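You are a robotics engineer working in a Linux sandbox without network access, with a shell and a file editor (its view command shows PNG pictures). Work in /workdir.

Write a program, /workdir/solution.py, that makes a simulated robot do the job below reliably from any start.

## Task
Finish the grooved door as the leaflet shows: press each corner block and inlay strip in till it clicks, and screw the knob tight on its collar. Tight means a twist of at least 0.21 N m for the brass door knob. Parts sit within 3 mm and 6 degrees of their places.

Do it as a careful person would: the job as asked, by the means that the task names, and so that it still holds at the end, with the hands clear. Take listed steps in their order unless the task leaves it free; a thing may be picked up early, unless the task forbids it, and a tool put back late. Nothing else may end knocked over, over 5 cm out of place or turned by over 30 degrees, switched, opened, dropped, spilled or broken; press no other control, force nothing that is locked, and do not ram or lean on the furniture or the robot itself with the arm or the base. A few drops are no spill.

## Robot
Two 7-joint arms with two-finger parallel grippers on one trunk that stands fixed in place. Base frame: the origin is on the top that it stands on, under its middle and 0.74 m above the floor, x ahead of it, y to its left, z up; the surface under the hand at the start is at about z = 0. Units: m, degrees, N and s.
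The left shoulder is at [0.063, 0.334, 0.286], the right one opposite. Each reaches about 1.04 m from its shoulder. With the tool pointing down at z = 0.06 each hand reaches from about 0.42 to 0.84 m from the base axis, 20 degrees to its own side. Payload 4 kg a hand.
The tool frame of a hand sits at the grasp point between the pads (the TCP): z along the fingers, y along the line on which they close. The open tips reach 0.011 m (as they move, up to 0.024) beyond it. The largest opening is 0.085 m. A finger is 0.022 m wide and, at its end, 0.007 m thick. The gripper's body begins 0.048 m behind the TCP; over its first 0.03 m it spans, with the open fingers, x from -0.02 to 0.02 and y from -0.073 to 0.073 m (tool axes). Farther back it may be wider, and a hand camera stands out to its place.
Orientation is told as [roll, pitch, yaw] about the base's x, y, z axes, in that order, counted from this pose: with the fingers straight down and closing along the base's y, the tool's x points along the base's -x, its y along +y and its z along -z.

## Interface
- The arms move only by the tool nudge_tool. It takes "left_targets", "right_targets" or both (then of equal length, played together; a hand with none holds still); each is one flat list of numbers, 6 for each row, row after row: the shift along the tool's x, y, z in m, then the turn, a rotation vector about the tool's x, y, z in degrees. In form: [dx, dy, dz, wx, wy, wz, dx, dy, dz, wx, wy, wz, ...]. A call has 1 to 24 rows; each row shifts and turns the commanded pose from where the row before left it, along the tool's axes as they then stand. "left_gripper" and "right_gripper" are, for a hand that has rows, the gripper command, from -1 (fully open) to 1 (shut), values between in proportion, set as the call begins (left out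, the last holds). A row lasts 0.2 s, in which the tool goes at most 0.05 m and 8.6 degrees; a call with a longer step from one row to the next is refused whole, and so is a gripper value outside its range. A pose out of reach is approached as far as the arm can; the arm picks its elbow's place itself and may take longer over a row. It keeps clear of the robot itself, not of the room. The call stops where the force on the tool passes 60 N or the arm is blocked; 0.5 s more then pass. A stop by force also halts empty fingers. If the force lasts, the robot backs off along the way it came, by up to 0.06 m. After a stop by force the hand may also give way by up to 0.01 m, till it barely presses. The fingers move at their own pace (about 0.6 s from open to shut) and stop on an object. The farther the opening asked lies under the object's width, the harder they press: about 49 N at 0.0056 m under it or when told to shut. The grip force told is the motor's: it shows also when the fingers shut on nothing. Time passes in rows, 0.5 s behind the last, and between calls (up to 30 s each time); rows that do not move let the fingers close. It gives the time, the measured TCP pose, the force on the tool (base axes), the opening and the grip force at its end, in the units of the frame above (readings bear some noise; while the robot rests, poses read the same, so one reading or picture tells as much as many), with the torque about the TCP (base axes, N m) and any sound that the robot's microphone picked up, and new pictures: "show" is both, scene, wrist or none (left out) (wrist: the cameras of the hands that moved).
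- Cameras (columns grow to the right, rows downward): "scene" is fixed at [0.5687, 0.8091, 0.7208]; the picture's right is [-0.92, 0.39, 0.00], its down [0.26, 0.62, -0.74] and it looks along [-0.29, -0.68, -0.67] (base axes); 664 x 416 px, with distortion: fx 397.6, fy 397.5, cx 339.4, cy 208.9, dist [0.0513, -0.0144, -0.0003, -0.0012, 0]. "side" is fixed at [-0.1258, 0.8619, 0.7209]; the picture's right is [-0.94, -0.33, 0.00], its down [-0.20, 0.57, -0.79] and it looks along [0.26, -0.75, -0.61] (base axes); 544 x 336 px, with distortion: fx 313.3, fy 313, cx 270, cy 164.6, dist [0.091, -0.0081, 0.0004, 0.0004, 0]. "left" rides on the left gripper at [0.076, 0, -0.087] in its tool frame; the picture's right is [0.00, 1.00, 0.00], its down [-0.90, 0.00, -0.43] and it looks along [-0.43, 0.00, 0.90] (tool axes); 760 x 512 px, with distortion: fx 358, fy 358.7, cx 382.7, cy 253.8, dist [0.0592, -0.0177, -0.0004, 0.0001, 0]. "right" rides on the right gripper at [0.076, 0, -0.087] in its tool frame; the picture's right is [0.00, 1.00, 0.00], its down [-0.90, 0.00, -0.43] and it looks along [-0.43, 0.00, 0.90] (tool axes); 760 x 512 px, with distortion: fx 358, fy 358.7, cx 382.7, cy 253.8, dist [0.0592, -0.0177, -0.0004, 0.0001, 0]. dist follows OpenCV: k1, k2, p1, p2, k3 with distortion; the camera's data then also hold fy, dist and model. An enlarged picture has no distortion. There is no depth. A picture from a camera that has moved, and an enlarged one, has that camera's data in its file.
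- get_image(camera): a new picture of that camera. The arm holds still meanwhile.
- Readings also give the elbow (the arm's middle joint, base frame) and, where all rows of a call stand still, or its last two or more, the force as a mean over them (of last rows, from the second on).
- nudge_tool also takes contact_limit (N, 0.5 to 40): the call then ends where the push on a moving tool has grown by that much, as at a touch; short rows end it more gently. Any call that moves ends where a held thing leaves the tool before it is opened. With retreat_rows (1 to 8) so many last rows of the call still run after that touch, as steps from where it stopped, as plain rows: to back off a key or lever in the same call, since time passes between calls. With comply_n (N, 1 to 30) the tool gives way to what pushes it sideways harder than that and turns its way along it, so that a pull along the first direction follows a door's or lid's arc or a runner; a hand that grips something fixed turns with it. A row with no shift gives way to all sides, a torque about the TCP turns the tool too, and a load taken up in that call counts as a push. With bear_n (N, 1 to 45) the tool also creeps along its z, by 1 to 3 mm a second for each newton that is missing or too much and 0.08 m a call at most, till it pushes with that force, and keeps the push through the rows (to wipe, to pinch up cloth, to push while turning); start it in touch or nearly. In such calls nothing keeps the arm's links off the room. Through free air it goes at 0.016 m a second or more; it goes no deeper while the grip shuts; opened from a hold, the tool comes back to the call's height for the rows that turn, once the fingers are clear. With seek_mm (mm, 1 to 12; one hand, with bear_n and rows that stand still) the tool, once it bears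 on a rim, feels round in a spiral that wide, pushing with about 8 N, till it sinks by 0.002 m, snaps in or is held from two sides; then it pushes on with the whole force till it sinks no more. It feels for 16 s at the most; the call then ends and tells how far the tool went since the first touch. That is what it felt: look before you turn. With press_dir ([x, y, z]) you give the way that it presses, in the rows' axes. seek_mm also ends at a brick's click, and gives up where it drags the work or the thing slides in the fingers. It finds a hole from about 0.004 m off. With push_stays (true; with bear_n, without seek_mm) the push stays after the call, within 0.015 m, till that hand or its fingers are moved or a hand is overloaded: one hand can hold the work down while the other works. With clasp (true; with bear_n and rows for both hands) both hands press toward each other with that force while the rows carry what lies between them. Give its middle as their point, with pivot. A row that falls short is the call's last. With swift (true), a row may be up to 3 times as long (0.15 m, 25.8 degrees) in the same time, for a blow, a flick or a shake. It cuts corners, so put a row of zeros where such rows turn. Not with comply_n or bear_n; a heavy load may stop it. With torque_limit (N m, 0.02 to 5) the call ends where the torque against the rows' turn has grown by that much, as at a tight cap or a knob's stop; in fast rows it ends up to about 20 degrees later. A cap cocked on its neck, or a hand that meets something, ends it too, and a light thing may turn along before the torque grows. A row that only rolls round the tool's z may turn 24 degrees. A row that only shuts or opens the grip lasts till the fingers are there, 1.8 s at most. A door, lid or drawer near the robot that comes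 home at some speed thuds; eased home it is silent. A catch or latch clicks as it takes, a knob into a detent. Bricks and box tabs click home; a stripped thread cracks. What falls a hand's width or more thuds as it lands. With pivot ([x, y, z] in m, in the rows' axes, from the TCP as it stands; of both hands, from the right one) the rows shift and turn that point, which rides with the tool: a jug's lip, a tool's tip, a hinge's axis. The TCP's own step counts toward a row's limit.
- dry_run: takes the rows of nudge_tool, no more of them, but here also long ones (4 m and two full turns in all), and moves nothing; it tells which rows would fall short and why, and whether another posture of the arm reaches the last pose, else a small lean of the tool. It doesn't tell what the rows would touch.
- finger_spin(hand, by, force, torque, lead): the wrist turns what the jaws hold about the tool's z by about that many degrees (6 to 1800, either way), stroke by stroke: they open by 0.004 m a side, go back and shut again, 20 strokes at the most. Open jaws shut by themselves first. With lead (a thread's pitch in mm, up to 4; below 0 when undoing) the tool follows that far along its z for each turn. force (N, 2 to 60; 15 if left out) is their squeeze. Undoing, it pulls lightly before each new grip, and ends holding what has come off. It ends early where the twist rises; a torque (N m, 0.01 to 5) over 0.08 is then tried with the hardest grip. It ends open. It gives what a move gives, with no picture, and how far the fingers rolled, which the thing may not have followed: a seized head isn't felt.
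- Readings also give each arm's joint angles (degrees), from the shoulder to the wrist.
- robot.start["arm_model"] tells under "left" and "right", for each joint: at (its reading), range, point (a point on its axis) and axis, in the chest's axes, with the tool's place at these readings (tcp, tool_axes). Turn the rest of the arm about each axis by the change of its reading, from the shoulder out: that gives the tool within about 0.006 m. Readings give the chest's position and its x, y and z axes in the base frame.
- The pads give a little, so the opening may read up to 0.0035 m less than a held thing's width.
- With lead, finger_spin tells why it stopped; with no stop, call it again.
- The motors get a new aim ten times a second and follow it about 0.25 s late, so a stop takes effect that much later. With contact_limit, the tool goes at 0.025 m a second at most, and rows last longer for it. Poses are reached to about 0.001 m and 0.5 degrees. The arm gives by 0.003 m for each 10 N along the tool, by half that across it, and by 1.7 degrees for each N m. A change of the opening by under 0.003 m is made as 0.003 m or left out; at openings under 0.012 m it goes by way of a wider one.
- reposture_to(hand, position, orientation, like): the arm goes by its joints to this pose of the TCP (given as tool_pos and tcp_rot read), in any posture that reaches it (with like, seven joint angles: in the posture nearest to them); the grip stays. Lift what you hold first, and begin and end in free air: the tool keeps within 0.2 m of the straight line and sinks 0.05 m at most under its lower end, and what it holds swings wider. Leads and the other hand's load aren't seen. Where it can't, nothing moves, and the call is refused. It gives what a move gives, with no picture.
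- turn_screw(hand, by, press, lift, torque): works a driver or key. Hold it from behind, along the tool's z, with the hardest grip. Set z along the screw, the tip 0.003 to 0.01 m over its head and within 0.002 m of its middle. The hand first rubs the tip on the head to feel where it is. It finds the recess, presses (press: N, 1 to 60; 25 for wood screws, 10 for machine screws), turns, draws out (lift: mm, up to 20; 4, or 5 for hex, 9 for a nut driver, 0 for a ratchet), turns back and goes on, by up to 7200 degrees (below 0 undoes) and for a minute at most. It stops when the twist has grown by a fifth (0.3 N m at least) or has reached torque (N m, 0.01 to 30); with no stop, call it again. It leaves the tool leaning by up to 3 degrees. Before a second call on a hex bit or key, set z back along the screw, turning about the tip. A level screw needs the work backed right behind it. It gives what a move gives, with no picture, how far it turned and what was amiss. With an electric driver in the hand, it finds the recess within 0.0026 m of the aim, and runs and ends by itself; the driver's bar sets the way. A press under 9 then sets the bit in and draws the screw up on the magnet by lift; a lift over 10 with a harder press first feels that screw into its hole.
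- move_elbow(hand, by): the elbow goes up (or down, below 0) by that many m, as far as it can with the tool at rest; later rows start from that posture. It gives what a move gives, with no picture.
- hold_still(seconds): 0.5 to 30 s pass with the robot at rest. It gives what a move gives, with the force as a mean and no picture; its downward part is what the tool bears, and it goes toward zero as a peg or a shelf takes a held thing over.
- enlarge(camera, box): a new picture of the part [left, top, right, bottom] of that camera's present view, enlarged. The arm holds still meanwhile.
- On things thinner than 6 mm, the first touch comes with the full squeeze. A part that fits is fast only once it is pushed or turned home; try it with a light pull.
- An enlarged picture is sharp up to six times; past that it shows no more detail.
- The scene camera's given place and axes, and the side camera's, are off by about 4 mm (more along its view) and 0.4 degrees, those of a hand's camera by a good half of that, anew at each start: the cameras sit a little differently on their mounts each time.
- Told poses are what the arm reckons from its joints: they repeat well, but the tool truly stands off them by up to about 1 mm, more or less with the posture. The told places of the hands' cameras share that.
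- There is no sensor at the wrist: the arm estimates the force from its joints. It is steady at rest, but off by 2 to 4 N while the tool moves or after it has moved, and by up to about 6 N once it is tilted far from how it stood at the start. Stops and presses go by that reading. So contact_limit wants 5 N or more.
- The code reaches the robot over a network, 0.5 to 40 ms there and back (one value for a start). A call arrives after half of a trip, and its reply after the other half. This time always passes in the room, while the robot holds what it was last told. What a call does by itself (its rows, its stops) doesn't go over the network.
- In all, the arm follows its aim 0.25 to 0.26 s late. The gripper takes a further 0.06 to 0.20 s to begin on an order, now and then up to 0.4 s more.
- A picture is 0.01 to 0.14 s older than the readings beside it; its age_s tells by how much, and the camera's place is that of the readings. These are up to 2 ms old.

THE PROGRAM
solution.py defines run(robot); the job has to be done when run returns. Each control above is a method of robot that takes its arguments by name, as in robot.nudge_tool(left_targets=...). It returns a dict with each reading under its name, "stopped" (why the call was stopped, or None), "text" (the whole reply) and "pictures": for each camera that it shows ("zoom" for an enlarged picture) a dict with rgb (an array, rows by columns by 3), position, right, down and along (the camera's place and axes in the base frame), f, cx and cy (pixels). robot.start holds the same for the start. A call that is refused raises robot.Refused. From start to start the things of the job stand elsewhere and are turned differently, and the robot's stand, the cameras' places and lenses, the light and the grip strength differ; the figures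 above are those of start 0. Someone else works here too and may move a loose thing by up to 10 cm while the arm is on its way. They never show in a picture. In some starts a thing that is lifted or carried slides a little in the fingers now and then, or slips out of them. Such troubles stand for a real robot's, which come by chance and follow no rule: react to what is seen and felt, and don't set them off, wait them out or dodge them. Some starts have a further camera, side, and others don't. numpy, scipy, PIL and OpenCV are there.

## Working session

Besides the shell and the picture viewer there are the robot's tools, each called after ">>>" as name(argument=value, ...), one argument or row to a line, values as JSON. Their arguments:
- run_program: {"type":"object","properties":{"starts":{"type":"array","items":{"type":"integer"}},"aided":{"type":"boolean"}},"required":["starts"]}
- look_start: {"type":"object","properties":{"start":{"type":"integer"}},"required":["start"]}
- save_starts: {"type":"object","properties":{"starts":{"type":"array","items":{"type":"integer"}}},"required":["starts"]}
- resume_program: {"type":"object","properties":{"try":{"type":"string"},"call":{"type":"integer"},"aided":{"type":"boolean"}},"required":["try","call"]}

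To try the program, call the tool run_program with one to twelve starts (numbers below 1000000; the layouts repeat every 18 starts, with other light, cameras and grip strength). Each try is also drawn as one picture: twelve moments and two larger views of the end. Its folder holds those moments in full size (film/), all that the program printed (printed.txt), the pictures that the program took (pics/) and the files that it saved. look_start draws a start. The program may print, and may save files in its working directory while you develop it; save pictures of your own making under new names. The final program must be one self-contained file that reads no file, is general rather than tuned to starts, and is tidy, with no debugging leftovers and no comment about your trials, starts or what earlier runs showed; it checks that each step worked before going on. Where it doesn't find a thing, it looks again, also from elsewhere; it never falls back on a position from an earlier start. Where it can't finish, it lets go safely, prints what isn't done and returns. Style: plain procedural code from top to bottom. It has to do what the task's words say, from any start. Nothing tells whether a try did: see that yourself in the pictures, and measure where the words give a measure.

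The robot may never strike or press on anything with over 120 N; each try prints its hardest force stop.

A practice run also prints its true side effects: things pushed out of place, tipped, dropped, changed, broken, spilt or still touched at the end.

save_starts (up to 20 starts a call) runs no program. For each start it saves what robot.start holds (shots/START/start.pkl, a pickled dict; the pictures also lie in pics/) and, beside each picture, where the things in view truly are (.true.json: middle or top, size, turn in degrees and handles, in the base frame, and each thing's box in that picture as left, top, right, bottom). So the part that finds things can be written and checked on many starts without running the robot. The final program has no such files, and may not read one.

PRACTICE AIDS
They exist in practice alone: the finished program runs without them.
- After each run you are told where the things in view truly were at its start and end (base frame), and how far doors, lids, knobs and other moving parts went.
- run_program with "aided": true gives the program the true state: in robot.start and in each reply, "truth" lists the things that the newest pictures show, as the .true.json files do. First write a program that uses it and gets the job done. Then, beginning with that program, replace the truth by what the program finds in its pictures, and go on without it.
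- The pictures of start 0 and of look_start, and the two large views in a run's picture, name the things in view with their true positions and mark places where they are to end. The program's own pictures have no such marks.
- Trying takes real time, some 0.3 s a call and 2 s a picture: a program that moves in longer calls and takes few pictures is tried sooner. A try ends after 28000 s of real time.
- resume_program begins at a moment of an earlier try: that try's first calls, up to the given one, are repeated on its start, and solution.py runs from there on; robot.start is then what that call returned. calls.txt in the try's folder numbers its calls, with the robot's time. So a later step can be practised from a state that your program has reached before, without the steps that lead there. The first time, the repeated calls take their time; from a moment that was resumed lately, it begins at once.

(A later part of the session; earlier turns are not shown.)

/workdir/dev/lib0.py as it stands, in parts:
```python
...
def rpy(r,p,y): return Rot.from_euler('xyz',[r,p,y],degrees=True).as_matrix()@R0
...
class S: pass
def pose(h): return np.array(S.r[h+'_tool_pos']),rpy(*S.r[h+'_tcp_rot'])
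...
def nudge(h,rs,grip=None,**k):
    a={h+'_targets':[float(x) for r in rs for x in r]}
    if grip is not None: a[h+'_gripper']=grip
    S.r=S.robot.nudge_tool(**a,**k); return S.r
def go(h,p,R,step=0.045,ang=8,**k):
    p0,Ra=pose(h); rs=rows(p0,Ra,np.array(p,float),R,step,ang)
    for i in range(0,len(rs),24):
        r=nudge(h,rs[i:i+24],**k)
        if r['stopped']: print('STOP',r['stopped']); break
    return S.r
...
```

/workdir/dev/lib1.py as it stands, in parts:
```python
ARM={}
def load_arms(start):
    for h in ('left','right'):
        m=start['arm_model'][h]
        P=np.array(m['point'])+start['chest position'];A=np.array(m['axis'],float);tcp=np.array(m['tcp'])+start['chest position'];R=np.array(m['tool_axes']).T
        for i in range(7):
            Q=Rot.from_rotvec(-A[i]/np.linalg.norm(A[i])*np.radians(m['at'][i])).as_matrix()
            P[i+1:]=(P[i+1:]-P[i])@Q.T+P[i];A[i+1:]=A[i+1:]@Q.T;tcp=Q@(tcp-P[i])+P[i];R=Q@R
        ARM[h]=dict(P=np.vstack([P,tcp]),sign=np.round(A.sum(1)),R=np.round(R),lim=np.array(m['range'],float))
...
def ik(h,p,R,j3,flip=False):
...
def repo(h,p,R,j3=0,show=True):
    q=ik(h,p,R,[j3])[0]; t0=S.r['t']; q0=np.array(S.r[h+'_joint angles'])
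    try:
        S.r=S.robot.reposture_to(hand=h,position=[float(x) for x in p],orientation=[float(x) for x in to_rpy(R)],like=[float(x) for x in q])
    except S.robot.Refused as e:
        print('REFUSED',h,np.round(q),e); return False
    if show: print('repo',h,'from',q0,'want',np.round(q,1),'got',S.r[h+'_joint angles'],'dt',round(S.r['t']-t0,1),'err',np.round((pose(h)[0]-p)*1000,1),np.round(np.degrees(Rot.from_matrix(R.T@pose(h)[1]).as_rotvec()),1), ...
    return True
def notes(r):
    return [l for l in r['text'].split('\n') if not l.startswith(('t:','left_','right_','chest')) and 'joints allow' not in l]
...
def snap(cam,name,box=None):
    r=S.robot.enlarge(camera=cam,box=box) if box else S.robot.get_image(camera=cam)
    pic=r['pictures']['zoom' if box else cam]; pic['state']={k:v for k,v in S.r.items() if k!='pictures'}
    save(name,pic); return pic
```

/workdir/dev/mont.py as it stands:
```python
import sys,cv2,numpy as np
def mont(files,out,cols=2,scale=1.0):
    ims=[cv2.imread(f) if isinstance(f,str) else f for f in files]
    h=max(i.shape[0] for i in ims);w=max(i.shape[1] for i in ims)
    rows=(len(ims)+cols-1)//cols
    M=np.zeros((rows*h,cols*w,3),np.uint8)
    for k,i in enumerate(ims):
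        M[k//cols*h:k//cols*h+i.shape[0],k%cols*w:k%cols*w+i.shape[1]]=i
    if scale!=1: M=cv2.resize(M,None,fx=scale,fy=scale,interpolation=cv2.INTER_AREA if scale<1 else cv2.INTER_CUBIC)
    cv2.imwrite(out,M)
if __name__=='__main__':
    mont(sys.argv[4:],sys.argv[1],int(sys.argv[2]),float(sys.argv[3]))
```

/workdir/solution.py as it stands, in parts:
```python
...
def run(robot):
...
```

>>> run_program(
  starts=[2],
  aided=true,
)

```text
start 2: the program ran to its end; ended at 172 s after 52 calls; force stops 0; side effects: none; picture: runs/003_start2/film.png
truly, at the start (base frame, m): knob collar middle [0.515, -0.217, 0.004], turned -17.0 degrees; corner block middle [0.504, -0.271, 0.008], turned 34.0 degrees; corner block middle [0.596, -0.192, 0.008], turned -8.0 degrees; corner block middle [0.212, -0.315, 0.008], turned -56.0 degrees; corner block middle [0.313, -0.275, 0.008], turned 55.0 degrees; long inlay strip middle [0.292, 0.392, 0.014], turned 6.0 degrees; long inlay strip middle [0.287, 0.437, 0.014], turned 6.0 degrees; short inlay strip middle [0.085, -0.184, 0.006], turned 90.0 degrees; short inlay strip middle [0.394, -0.314, 0.006], turned 29.0 degrees; brass inlay strip middle [0.311, 0.59, 0.006], turned -26.0 degrees; brass door knob middle [0.284, -0.375, 0.015], turned -144.0 degrees; leaflet middle [0.615, 0.052, 0.133], turned -92.0 degrees; grooved laminate door middle [0.33, 0.15, 0.018], turned -90.0 degrees; short strip board middle [0.348, -0.142, 0.006], turned -90.0 degrees; long strip board middle [0.287, 0.437, 0.006], turned -84.0 degrees
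truly, at the end (base frame, m): knob collar middle [0.515, -0.217, 0.004], turned -17.0 degrees; corner block middle [0.504, -0.271, 0.008], turned 34.0 degrees; corner block middle [0.212, -0.315, 0.008], turned -56.0 degrees; corner block middle [0.313, -0.275, 0.008], turned 55.0 degrees; long inlay strip middle [0.292, 0.392, 0.014], turned 6.0 degrees; long inlay strip middle [0.287, 0.437, 0.014], turned 6.0 degrees; short inlay strip middle [0.085, -0.184, 0.006], turned 90.0 degrees; short inlay strip middle [0.394, -0.314, 0.006], turned 29.0 degrees; brass inlay strip middle [0.311, 0.59, 0.006], turned -26.0 degrees; brass door knob middle [0.284, -0.375, 0.015], turned -144.0 degrees; grooved laminate door middle [0.33, 0.15, 0.018], turned -90.0 degrees; leaflet middle [0.615, 0.052, 0.133], turned -92.0 degrees; short strip board middle [0.348, -0.142, 0.006], turned -90.0 degrees; long strip board middle [0.287, 0.437, 0.006], turned -84.0 degrees
39.4, -4.2, 90.2, -10.6, 66.7, 146.2] dt 12.3 err [ 0.3 -0.1 -0. ] [0.2 0.  0.1] None []
repo right from [ 35.7  39.4  -4.2  90.2 -10.6  66.7 146.2] want [ 79.8  -2.7   0.   88.6   0.   94.1 -99.8] got [75.5, -2.6, -4.0, 88.5, -0.1, 94.1, -99.5] dt 13.1 err [ 0.3 -0.   0.4] [ 0.1 -0.   0. ] None []
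repo right from [ 75.5  -2.6  -4.   88.5  -0.1  94.1 -99.5] want [107.1 -12.3   0.  124.8   3.5  57.9 161.3] got [106.8, -12.3, 0.0, 124.9, 3.2, 57.8, 161.6] dt 13.9 err [-0.3 -0.1 -0.3] [-0.3 -0.   0.2] None []
repo right from [106.8 -12.3   0.  124.9   3.2  57.8 161.6] want [  5.6  -2.7   0.  101.2   0.   81.4  84.4] got [14.5, -2.9, 8.4, 101.5, 0.4, 81.4, 83.8] dt 5.1 err [-0.1 -0.1 -0.3] [-0.   0.1  0.1] None []
repo right from [ 14.5  -2.9   8.4 101.5   0.4  81.4  83.8] want [  -4.2   -2.8    0.   101.3    0.    81.5 -175.8] got [-1.1, -3.0, 2.7, 101.4, 0.3, 81.3, -175.9] dt 13.7 err [0.4 0.4 0.3] [ 0.1 -0.2 -0.3] None []
repo right from [  -1.1   -3.     2.7  101.4    0.3   81.3 -175.9] want [   5.9   -5.1    0.   104.3   -9.2   76.6 -114.1] got [6.3, -5.1, 0.4, 104.4, -9.3, 76.4, -114.2] dt 3.9 err [ 0.3  0.  -0.3] [ 0.  -0.2  0.2] None []
repo left from [ -43.8    3.5   -0.8  104.4   -0.2   72.  -137. ] want [ 33.5   6.2   0.  111.2   0.   62.6  56.5] got [31.4, 6.3, -2.1, 111.0, 0.1, 62.7, 56.5] dt 10.5 err [0.5 0.  0.3] [-0.1  0.1  0. ] None []
repo right from [   6.3   -5.1    0.5  104.4   -9.3   76.4 -114.2] want [ -4.1   5.1   0.  127.  -68.   76.1 -49.6] got [1.5, 5.0, 6.1, 127.3, -68.4, 76.7, -49.6] dt 3.9 err [ 0.1 -0.   0.3] [ 0.  -0.1  0.3] None []
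0.0256
0.0104
t: 159.0
left_tool_pos: [0.3304, 0.15, 0.2502]
left_tcp_rot: [0.1, -0.2, 0.0]
left_force: [0.0, 0.6, -1.3]
left_ft_torque: [-0.11, 0.01, -0.03]
left_grip_width: 0.0104
left_gripper_force: 0.0
left_joint angles: [23.7, 6.6, -11.0, 110.9, 1.6, 62.6, 144.7]
left_elbow: [0.105, 0.3161, 0.7039]
right_tool_pos: [0.3298, -0.0686, 0.3612]
right_tcp_rot: [0.6, -64.6, 89.3]
right_force: [2.2, 2.1, -1.9]
right_ft_torque: [0.12, -0.01, 0.36]
right_grip_width: 0.0851
right_gripper_force: 0.2
right_joint angles: [1.5, 5.0, 6.1, 127.3, -68.3, 76.7, -49.6]
right_elbow: [0.0971, -0.3339, 0.7049]
left joints allow a turn about the tool's z of: [30.0, -320.0]
chest position: [0.0002, 0.0002, 0.2859]
chest axes: [[1.0, 0.0, 0.0], [0.0, 1.0, 0.0], [0.0, 0.0, 1.0]]
1 0.0 160.6
0.9 0.004 162.1
0.6 0.0168 163.6
0.5 0.0208 165.1
0.4 0.0259 166.6
0.3 0.0301 168.0
0.2 0.0339 169.5
0 0.0429 171.0
-0.5 0.064 172.5
```

```bash
cd /workdir/runs/003_start2; grep -a "repo\|REF" printed.txt | head -8; python3 ../../dev/mont.py ../../dev/m.png 2 1 g_open.png g_12.png g_side.png own12.png mast1.png mast2.png
```

```text
repo right from [-128.   -44.6  -73.6   94.3  -42.9   98.2 -127.1] want [  -0.2    5.5    0.   102.2    0.    72.4 -179.8] got [31.6, 5.3, 35.2, 103.3, -3.2, 72.2, -175.8] dt 7.8 err [-0.3  0.  -0.3] [ 0.  -0.2  0.2] None []
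repo left from [ 11.2  25.7 -29.1  88.8  13.1  68.9 137.3] want [  -0.2    0.1    0.   107.9    0.    72.  -179.8] got [-113.7, -36.9, -68.8, 106.5, -33.9, 88.8, -129.6] dt 14.1 err [-0.1 -0.1  0. ] [-0.2 -0.   0.1] None []
repo left from [-113.7  -36.9  -68.8  106.5  -33.9   88.8 -129.6] want [ -42.7    3.6    0.   104.3    0.    72.1 -137.3] got [-43.8, 3.6, -0.8, 104.3, -0.2, 72.0, -137.0] dt 3.8 err [-0.2  0.3 -0.5] [ 0.1 -0.2  0. ] None []
repo right from [  31.6    5.2   35.2  103.3   -3.2   72.2 -175.8] want [ 50.9  47.6   0.   55.2 -15.4  90.1 130.8] got [49.7, 47.7, -3.0, 55.1, -13.4, 89.8, 129.8] dt 16.0 err [ 0.1 -0.3  0.1] [ 0.   0.  -0.1] None []
repo right from [ 49.7  47.7  -3.   55.1 -13.4  89.8 129.8] want [  65.6   54.7    0.    40.7    8.3  102.8 -155.1] got [66.0, 54.6, 1.9, 40.8, 6.7, 102.6, -154.2] dt 15.3 err [ 0.  -0.1 -0.5] [-0.3 -0.2 -0.1] None []
repo right from [  66.    54.6    1.9   40.8    6.7  102.6 -154.2] want [ 72.4  32.    0.   85.   22.4  58.7 -83.4] got [72.0, 32.1, -0.5, 84.8, 22.7, 58.9, -83.4] dt 4.3 err [0.4 0.1 0.3] [-0.1  0.  -0.1] None []
repo right from [ 72.   32.1  -0.5  84.8  22.7  58.9 -83.4] want [ 53.1  25.8   0.   95.8 -17.4  43.4  48. ] got [51.2, 25.9, -2.7, 95.9, -15.4, 42.8, 46.3] dt 7.5 err [ 0.2  0.2 -0.4] [-0.2  0.1  0.1] None []
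repo right from [ 51.2  25.9  -2.7  95.9 -15.4  42.8  46.3] want [ 31.6  22.    0.  127.4 -42.1  25.8 -84.1] got [31.7, 22.2, 0.3, 127.3, -42.3, 26.1, -83.8] dt 7.3 err [ 0.1 -0.  -0.6] [-0.3 -0.   0.1] None []
```

View /workdir/dev/m.png

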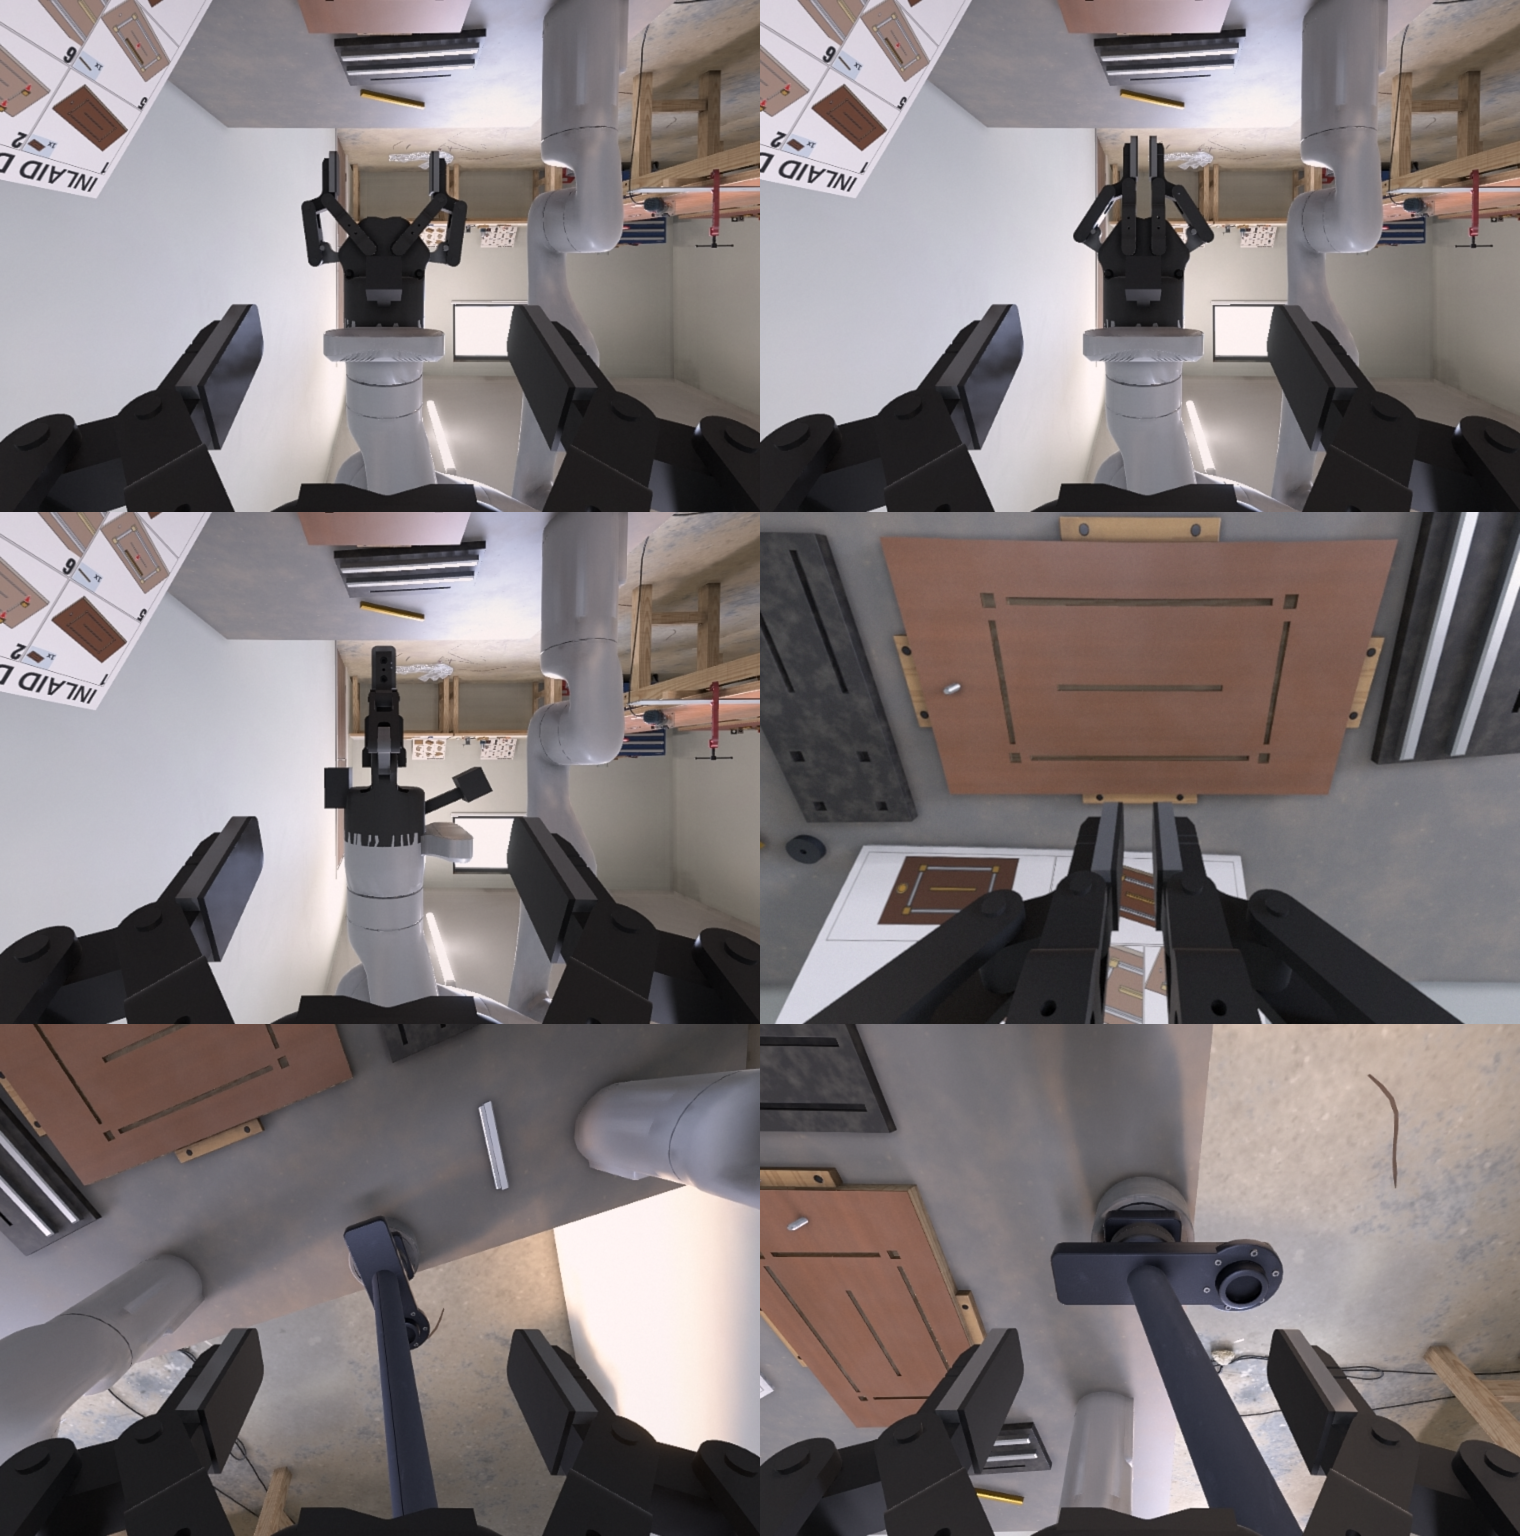

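```bash
cd /workdir
cat > dev/tri.py <<'E'
import pickle,numpy as np,cv2
np.set_printoptions(precision=4,suppress=True,linewidth=150)
def L(f): return pickle.load(open(f,'rb'))
def ray(p,uv):
    K=np.array([[p['f'],0,p['cx']],[0,p.get('fy',p['f']),p['cy']],[0,0,1]])
    xy=cv2.undistortPoints(np.array([[uv]],float),K,np.array(p.get('dist',np.zeros(5)),float))[0,0]
    d=p['right']*xy[0]+p['down']*xy[1]+p['along']; return d/np.linalg.norm(d)
def onz(p,uv,z):
    d=ray(p,uv); return p['position']+d*(z-p['position'][2])/d[2]
def ony(p,uv,y):
    d=ray(p,uv); return p['position']+d*(y-p['position'][1])/d[1]
def tri(*obs):
    A=np.zeros((3,3));b=np.zeros(3)
    for p,uv in obs:
        d=ray(p,uv);M=np.eye(3)-np.outer(d,d);A+=M;b+=M@p['position']
    return np.linalg.solve(A,b)
E
cd runs/003_start2; python3 ../../dev/mont.py ../../dev/m.png 2 1 door0.png door0_0.png stud.png wall1.png wall2.png leaf1.png
```

```text
(no output)
```

View /workdir/dev/m.png

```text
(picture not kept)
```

```bash
cd /workdir/runs/003_start2; cat > /tmp/a.py <<'E'
import sys; sys.path.insert(0,'/workdir/dev')
from tri import *
D=np.array([0.33,0.15,0])
p=L('door0_0.pkl')
for n,uv in dict(corner=(115.5,142.5),s1=(325.5,256),s2=(358.5,290),g1=(386.5,264.5),g2=(388,282),sg1=(335,319),sg2=(353,319),b1=(493.5,479),b2=(494,495)).items(): print(n,onz(p,uv,0.018)-D)
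print('cleat',onz(p,(535,100),0.012)-D,onz(p,(95,363),0.012)-D)
p=L('door0.pkl')
for uv in [(146,114),(626,116),(160,375),(607,375),(237.5,167),(532,168),(297,251),(471,251)]: print(uv,onz(p,uv,0.018)-D)
s=L('stud.pkl');print('studtop',tri((s,(386,813-512)),(L('door0_0.pkl'),(195,491)))-D)
print('door edge/cleat', ony(s,(386,573-512),0.15-0.19),ony(s,(386,541-512),0.15-0.19))
w=L('wall1.pkl')
for uv in [(849-760,795-512),(1436-760,795-512),(1,60),(759,80)]: print('table',onz(w,uv,0)-D)
w2=L('wall2.pkl')
for uv in [(303,1412-1024),(500,1420-1024),(527,1297-1024),(759,1310-1024)]: print('table2',onz(w2,uv,0)-D)
l=L('leaf1.pkl')
for uv in [(1056-760,1238-1024),(1150-760,1415-1024),(933-760,1272-1024)]: print('leaf',onz(l,uv,0))
m1=L('mast1.pkl');m2=L('mast2.pkl')
print('mast foot',tri((m1,(383,1275-1024)),(m2,(1146-760,1275-1024))))
for uv in [(1051-760,1275-1024),(1283-760,1275-1024),(1180-760,1350-1024),(1255-760,1500-1024)]: print('mast',ony(m2,uv,0))
print('puck',onz(m2,(1093-760,1215-1024),0.02),onz(m2,(1195-760,1215-1024),0.02))
print('base',onz(w,(943-760,695-512),0),onz(w,(895-760,648-512),0))
d=pickle.load(open('/workdir/shots/9/start.pkl','rb'))['pictures']['scene']
for uv in [(30,490-416),(150,600-416),(270,720-416)]: print('pole',ony(d,uv,0))
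d=pickle.load(open('/workdir/shots/3/start.pkl','rb'))['pictures']['scene']
for uv in [(1192-664,505-416),(1130-664,590-416),(1060-664,665-416),(1225-664,420-416),(1185-664,440-416)]: print('pole',ony(d,uv,0))
for uv in [(696-664,735-416),(1181-664,556-416),(980-664,474-416),(880-664,832-417)]: print('tab',onz(d,uv,0)-[0.28,0,0])
d=pickle.load(open('/workdir/shots/4/start.pkl','rb'))['pictures']['scene']
for uv in [(42,1392-1024),(610,1409-1024),(157,1140-1024)]: print('tab',onz(d,uv,0)-[0.33,0.05,0])
E
python3 /tmp/a.py
```

```text
corner [-0.1103 -0.1879  0.018 ]
s1 [-0.0758 -0.1236  0.018 ]
s2 [-0.0653 -0.1135  0.018 ]
g1 [-0.0732 -0.1044  0.018 ]
g2 [-0.0678 -0.1041  0.018 ]
sg1 [-0.0562 -0.1213  0.018 ]
sg2 [-0.0562 -0.1156  0.018 ]
b1 [-0.0054 -0.072   0.018 ]
b2 [-0.0002 -0.0719  0.018 ]
cleat [-0.1254 -0.0579  0.012 ] [-0.0424 -0.2023  0.012 ]
(146, 114) [-0.1105 -0.1877  0.018 ]
(626, 116) [-0.1099  0.191   0.018 ]
(160, 375) [ 0.1031 -0.1889  0.018 ]
(607, 375) [0.1018 0.1896 0.018 ]
(237.5, 167) [-0.0707 -0.1186  0.018 ]
(532, 168) [-0.0706  0.1204  0.018 ]
(297, 251) [-0.0026 -0.0722  0.018 ]
(471, 251) [-0.003   0.0733  0.018 ]
studtop [-0.0022 -0.1593  0.0344]
door edge/cleat [ 0.3282 -0.04    0.0171] [ 0.3282 -0.04    0.0096]
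table [-0.3826 -0.6269  0.    ]
table [ 0.4187 -0.6267  0.    ]
table [-0.3776 -0.3601  0.    ]
table [ 0.4175 -0.3794  0.    ]
table2 [ 0.3979 -0.6286  0.    ]
table2 [ 0.4113 -0.3053  0.    ]
table2 [ 0.1817 -0.301   0.    ]
table2 [0.1982 0.0092 0.    ]
leaf [ 0.5095 -0.152  -0.    ]
leaf [0.5244 0.2667 0.    ]
leaf [ 0.6969 -0.162   0.    ]
mast foot [-0.0027  0.0012  0.0917]
mast [0.0759 0.     0.0955]
mast [-0.1193  0.      0.0973]
mast [-0.0254 -0.      0.1815]
mast [-0.0502  0.      0.2699]
puck [ 0.0469 -0.0191  0.02  ] [-0.0538 -0.0185  0.02  ]
base [ 0.1058 -0.3373  0.    ] [ 0.0656 -0.2836  0.    ]
pole [-0.1587  0.      0.7232]
pole [-0.1186  0.      0.5673]
pole [-0.0147  0.      0.1166]
pole [-0.1591  0.      0.7181]
pole [-0.1105  0.      0.4887]
pole [0.0017 0.     0.1121]
pole [-0.1581  0.      0.8544]
pole [-0.1189  0.      0.8117]
tab [0.4147 0.6253 0.    ]
tab [-0.3743 -0.6438  0.    ]
tab [ 0.4145 -0.6221  0.    ]
tab [-0.1296  0.5474  0.    ]
tab [-0.379   0.6143  0.    ]
tab [-0.3795 -0.6389  0.    ]
tab [0.4089 0.6139 0.    ]
```

```bash
cd /workdir
cat >> dev/lib1.py <<'E'
def bestq(h,p,R):
    q=ik(h,p,R,np.arange(-100,101,10.)); lim=ARM[h]['lim']
    m=np.minimum(q-lim[:,0],lim[:,1]-q); m[:,3]*=4
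    c=np.abs(q[:,2])*0.3+np.maximum(0,30-m).sum(1)*2+np.maximum(0,25-np.abs(q[:,5]))*2+1e4*(m.min(1)<1)
    c[np.isnan(c)]=1e9
    return q[np.argmin(c)]
def rp(h,p,R): return repo(h,np.array(p,float),R,bestq(h,p,R)[2],show=False)
def fine(h,p,R,n=2):
    go(h,p,R,step=0.03,ang=5)
    for i in range(n):
        nudge(h,[[0]*6]*1); go(h,p,R)
def st(h,tag=''):
    r=S.r; print(tag,'t',r['t'],r[h+'_tool_pos'],r[h+'_tcp_rot'],'F',r[h+'_force'],'T',r[h+'_ft_torque'],'w',r[h+'_grip_width'],r[h+'_gripper_force'],r['stopped'],notes(r))
def G(w): return float(np.clip(1-w/0.0426,-1,1))
Z=[0.]*6
def truth(name,near):
    r=S.robot.get_image(camera='scene')
    c=[t for t in r['truth'] if name in t['name']]
    if not c: return None
    return min(c,key=lambda t:np.linalg.norm(np.array(t['centre'][:2])-near[:2]))
E
cat dev/lib0.py dev/lib1.py > solution.py; cat >> solution.py <<'E'
def run(robot):
    np.set_printoptions(precision=4,suppress=True,linewidth=200)
    S.robot=robot; S.r=robot.start; load_arms(robot.start)
    h='right'
    rp('left',[0.3,0.55,0.3],rpy(0,0,0))
    for k,((x,y,yaw),(sx,sy),off) in enumerate([((0.504,-0.271,34),(0.398,0.03),0),((0.313,-0.275,55),(0.262,0.03),0.0012),((0.596,-0.192,82),(0.398,0.27),0.0025)]):
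        R=rpy(0,0,yaw)
        rp(h,[x,y,0.12],R); nudge(h,[Z],G(0.04)); st(h,'hover')
        go(h,[x,y,0.04],R); fine(h,[x,y,0.0315],R); st(h,'down')
        nudge(h,[Z],1); st(h,'shut')
        go(h,[x,y,0.12],R); st(h,'up')
        if k==0: snap(h,'held_block'); snap(h,'held_block_z',[263,220,503,382])
        R=rpy(0,0,90)
        rp(h,[sx,sy,0.12],R); go(h,[sx,sy,0.07],R); st(h,'over')
        fine(h,[sx+off,sy,0.0315+0.018+0.003],R); st(h,'over2')
        if k==0:
            snap(h,'over_block')
            for d in ([0.0002,0,0,0,0,0],[0.0002,0,0,0,0,0],[-0.0004,0,0,0,0,0],[0,0,0,0,0,0.2],[0,0,0,0,0,-0.2]):
                nudge(h,[d]); st(h,'small')
        for i in range(12):
            nudge(h,[[0,0,0.002,0,0,0]]); st(h,'push')
            if S.r['stopped'] or notes(S.r) or S.r[h+'_force'][2]>20 and k==2 : break
        if k==2:
            go(h,pose(h)[0]+[0,0,0.007],R); st(h,'back')
            nudge(h,[Z]*3,bear_n=30,seek_mm=5); st(h,'seek')
        nudge(h,[Z]*3,bear_n=40); st(h,'bear')
        nudge(h,[Z],G(0.035)); st(h,'open')
        go(h,[sx,sy,0.13],R); st(h,'up'); print(truth('block',np.array([sx,sy])))
E
```

```text
(no output)
```

>>> run_program(
  starts=[2],
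  aided=true,
)

```text
start 2: the program ran to its end; ended at 126 s after 99 calls; force stops 1, the hardest at 73 N; side effects: none; picture: runs/004_start2/film.png
truly, at the start (base frame, m): knob collar middle [0.515, -0.217, 0.004], turned -17.0 degrees; corner block middle [0.504, -0.271, 0.008], turned 34.0 degrees; corner block middle [0.596, -0.192, 0.008], turned -8.0 degrees; corner block middle [0.212, -0.315, 0.008], turned -56.0 degrees; corner block middle [0.313, -0.275, 0.008], turned 55.0 degrees; long inlay strip middle [0.292, 0.392, 0.014], turned 6.0 degrees; long inlay strip middle [0.287, 0.437, 0.014], turned 6.0 degrees; short inlay strip middle [0.085, -0.184, 0.006], turned 90.0 degrees; short inlay strip middle [0.394, -0.314, 0.006], turned 29.0 degrees; brass inlay strip middle [0.311, 0.59, 0.006], turned -26.0 degrees; brass door knob middle [0.284, -0.375, 0.015], turned -144.0 degrees; leaflet middle [0.615, 0.052, 0.133], turned -92.0 degrees; grooved laminate door middle [0.33, 0.15, 0.018], turned -90.0 degrees; short strip board middle [0.348, -0.142, 0.006], turned -90.0 degrees; long strip board middle [0.287, 0.437, 0.006], turned -84.0 degrees
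truly, at the end (base frame, m): knob collar middle [0.515, -0.217, 0.004], turned -17.0 degrees; corner block middle [0.463, -0.304, 0.009], turned 37.0 degrees; corner block middle [0.576, -0.199, 0.009], turned -9.0 degrees; corner block middle [0.212, -0.315, 0.008], turned -56.0 degrees; corner block middle [0.262, 0.03, 0.021], turned 89.0 degrees; long inlay strip middle [0.292, 0.392, 0.014], turned 6.0 degrees; long inlay strip middle [0.287, 0.437, 0.014], turned 6.0 degrees; short inlay strip middle [0.085, -0.184, 0.006], turned 90.0 degrees; short inlay strip middle [0.394, -0.314, 0.006], turned 29.0 degrees; brass inlay strip middle [0.311, 0.59, 0.006], turned -26.0 degrees; brass door knob middle [0.284, -0.375, 0.015], turned -144.0 degrees; grooved laminate door middle [0.33, 0.15, 0.018], turned -90.0 degrees; leaflet middle [0.603, 0.368, 0.133], turned -96.0 degrees; long strip board middle [0.287, 0.437, 0.006], turned -84.0 degrees; short strip board middle [0.348, -0.142, 0.006], turned -90.0 degrees
0.5951, -0.1948, 0.1205] [0.2, 0.1, 81.9] F [-2.7, 1.2, -1.2] T [-0.25, 0.2, 0.07] w 0.0408 0.1 None []
STOP stopped in row 1 (right hand): the force on the tool passed its limit at 73 N (the readings are from after the stop); the commanded pose is now the measured one
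down t 92.7 [0.5883, -0.1948, 0.0406] [2.1, 0.0, 82.3] F [-21.5, -9.2, 44.1] T [0.97, 1.55, 0.2] w 0.0416 17.9 None ['stops so far: 1, the hardest at 73 N']
shut t 93.9 [0.5783, -0.1947, 0.0383] [3.3, 0.4, 81.9] F [-23.6, -7.6, 42.1] T [0.79, 1.09, 0.25] w 0.0253 44.8 None ['stops so far: 1, the hardest at 73 N']
STOP stopped in row 2 (right hand): the held thing left the tool; the commanded pose is now the measured one
up t 95.1 [0.612, -0.1863, 0.0986] [-4.7, 0.2, 81.7] F [1.0, 0.6, -1.0] T [-0.09, 0.18, 0.1] w 0.0 35.5 stopped in row 2 (right hand): the held thing left the tool; the commanded pose is now the measured one ['stops so far: 1, the hardest at 73 N', 'stopped in row 2 (right hand): the held thing left the tool; the commanded pose is now the measured one']
over t 99.0 [0.3983, 0.2698, 0.0699] [0.3, 0.3, 90.3] F [-0.4, 0.9, -0.7] T [0.15, 0.12, 0.14] w 0.0 35.9 None ['stops so far: 1, the hardest at 73 N']
over2 t 102.7 [0.4005, 0.2702, 0.0525] [0.3, -0.1, 90.3] F [0.0, -0.1, -0.3] T [0.11, 0.15, 0.1] w 0.0 35.6 None ['stops so far: 1, the hardest at 73 N']
push t 103.4 [0.401, 0.2693, 0.0498] [0.4, 0.0, 90.3] F [0.7, -1.1, -1.3] T [0.25, 0.25, -0.01] w 0.0 36.1 None ['stops so far: 1, the hardest at 73 N']
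back t 104.1 [0.4005, 0.2701, 0.0576] [-0.1, 0.0, 89.8] F [0.5, 1.0, -0.9] T [0.11, -0.05, 0.0] w 0.0 35.7 None ['stops so far: 1, the hardest at 73 N']
seek t 122.2 [0.4035, 0.2671, 0.0423] [-0.3, -0.6, 89.9] F [-0.5, 2.7, 6.8] T [0.03, 0.02, -0.07] w 0.0 35.4 None ['the right tool went since the first touch: [0.0022, -0.0031, 0.0001]', 'stops so far: 1, the hardest at 73 N']
bear t 123.3 [0.4035, 0.2672, 0.0423] [-0.2, -0.3, 89.9] F [-6.3, -7.0, 30.9] T [-0.45, 0.21, -0.09] w 0.0 36.3 None ['stops so far: 1, the hardest at 73 N']
open t 125.0 [0.4034, 0.2668, 0.042] [-0.1, -0.2, 89.9] F [0.5, 1.1, -0.1] T [-0.11, 0.21, 0.09] w 0.0347 0.1 None ['stops so far: 1, the hardest at 73 N']
up t 126.0 [0.3973, 0.2661, 0.1038] [-0.2, 0.3, 89.8] F [-0.5, -0.7, -2.0] T [0.08, 0.09, 0.26] w 0.0347 0.0 None ['stops so far: 1, the hardest at 73 N']
{'name': 'corner block', 'centre': [0.262, 0.03, 0.021], 'size': [0.024, 0.024, 0.016], 'yaw': 89.0, 'tilt': 0, 'foot_top_z': [0.013, 0.029]}
```

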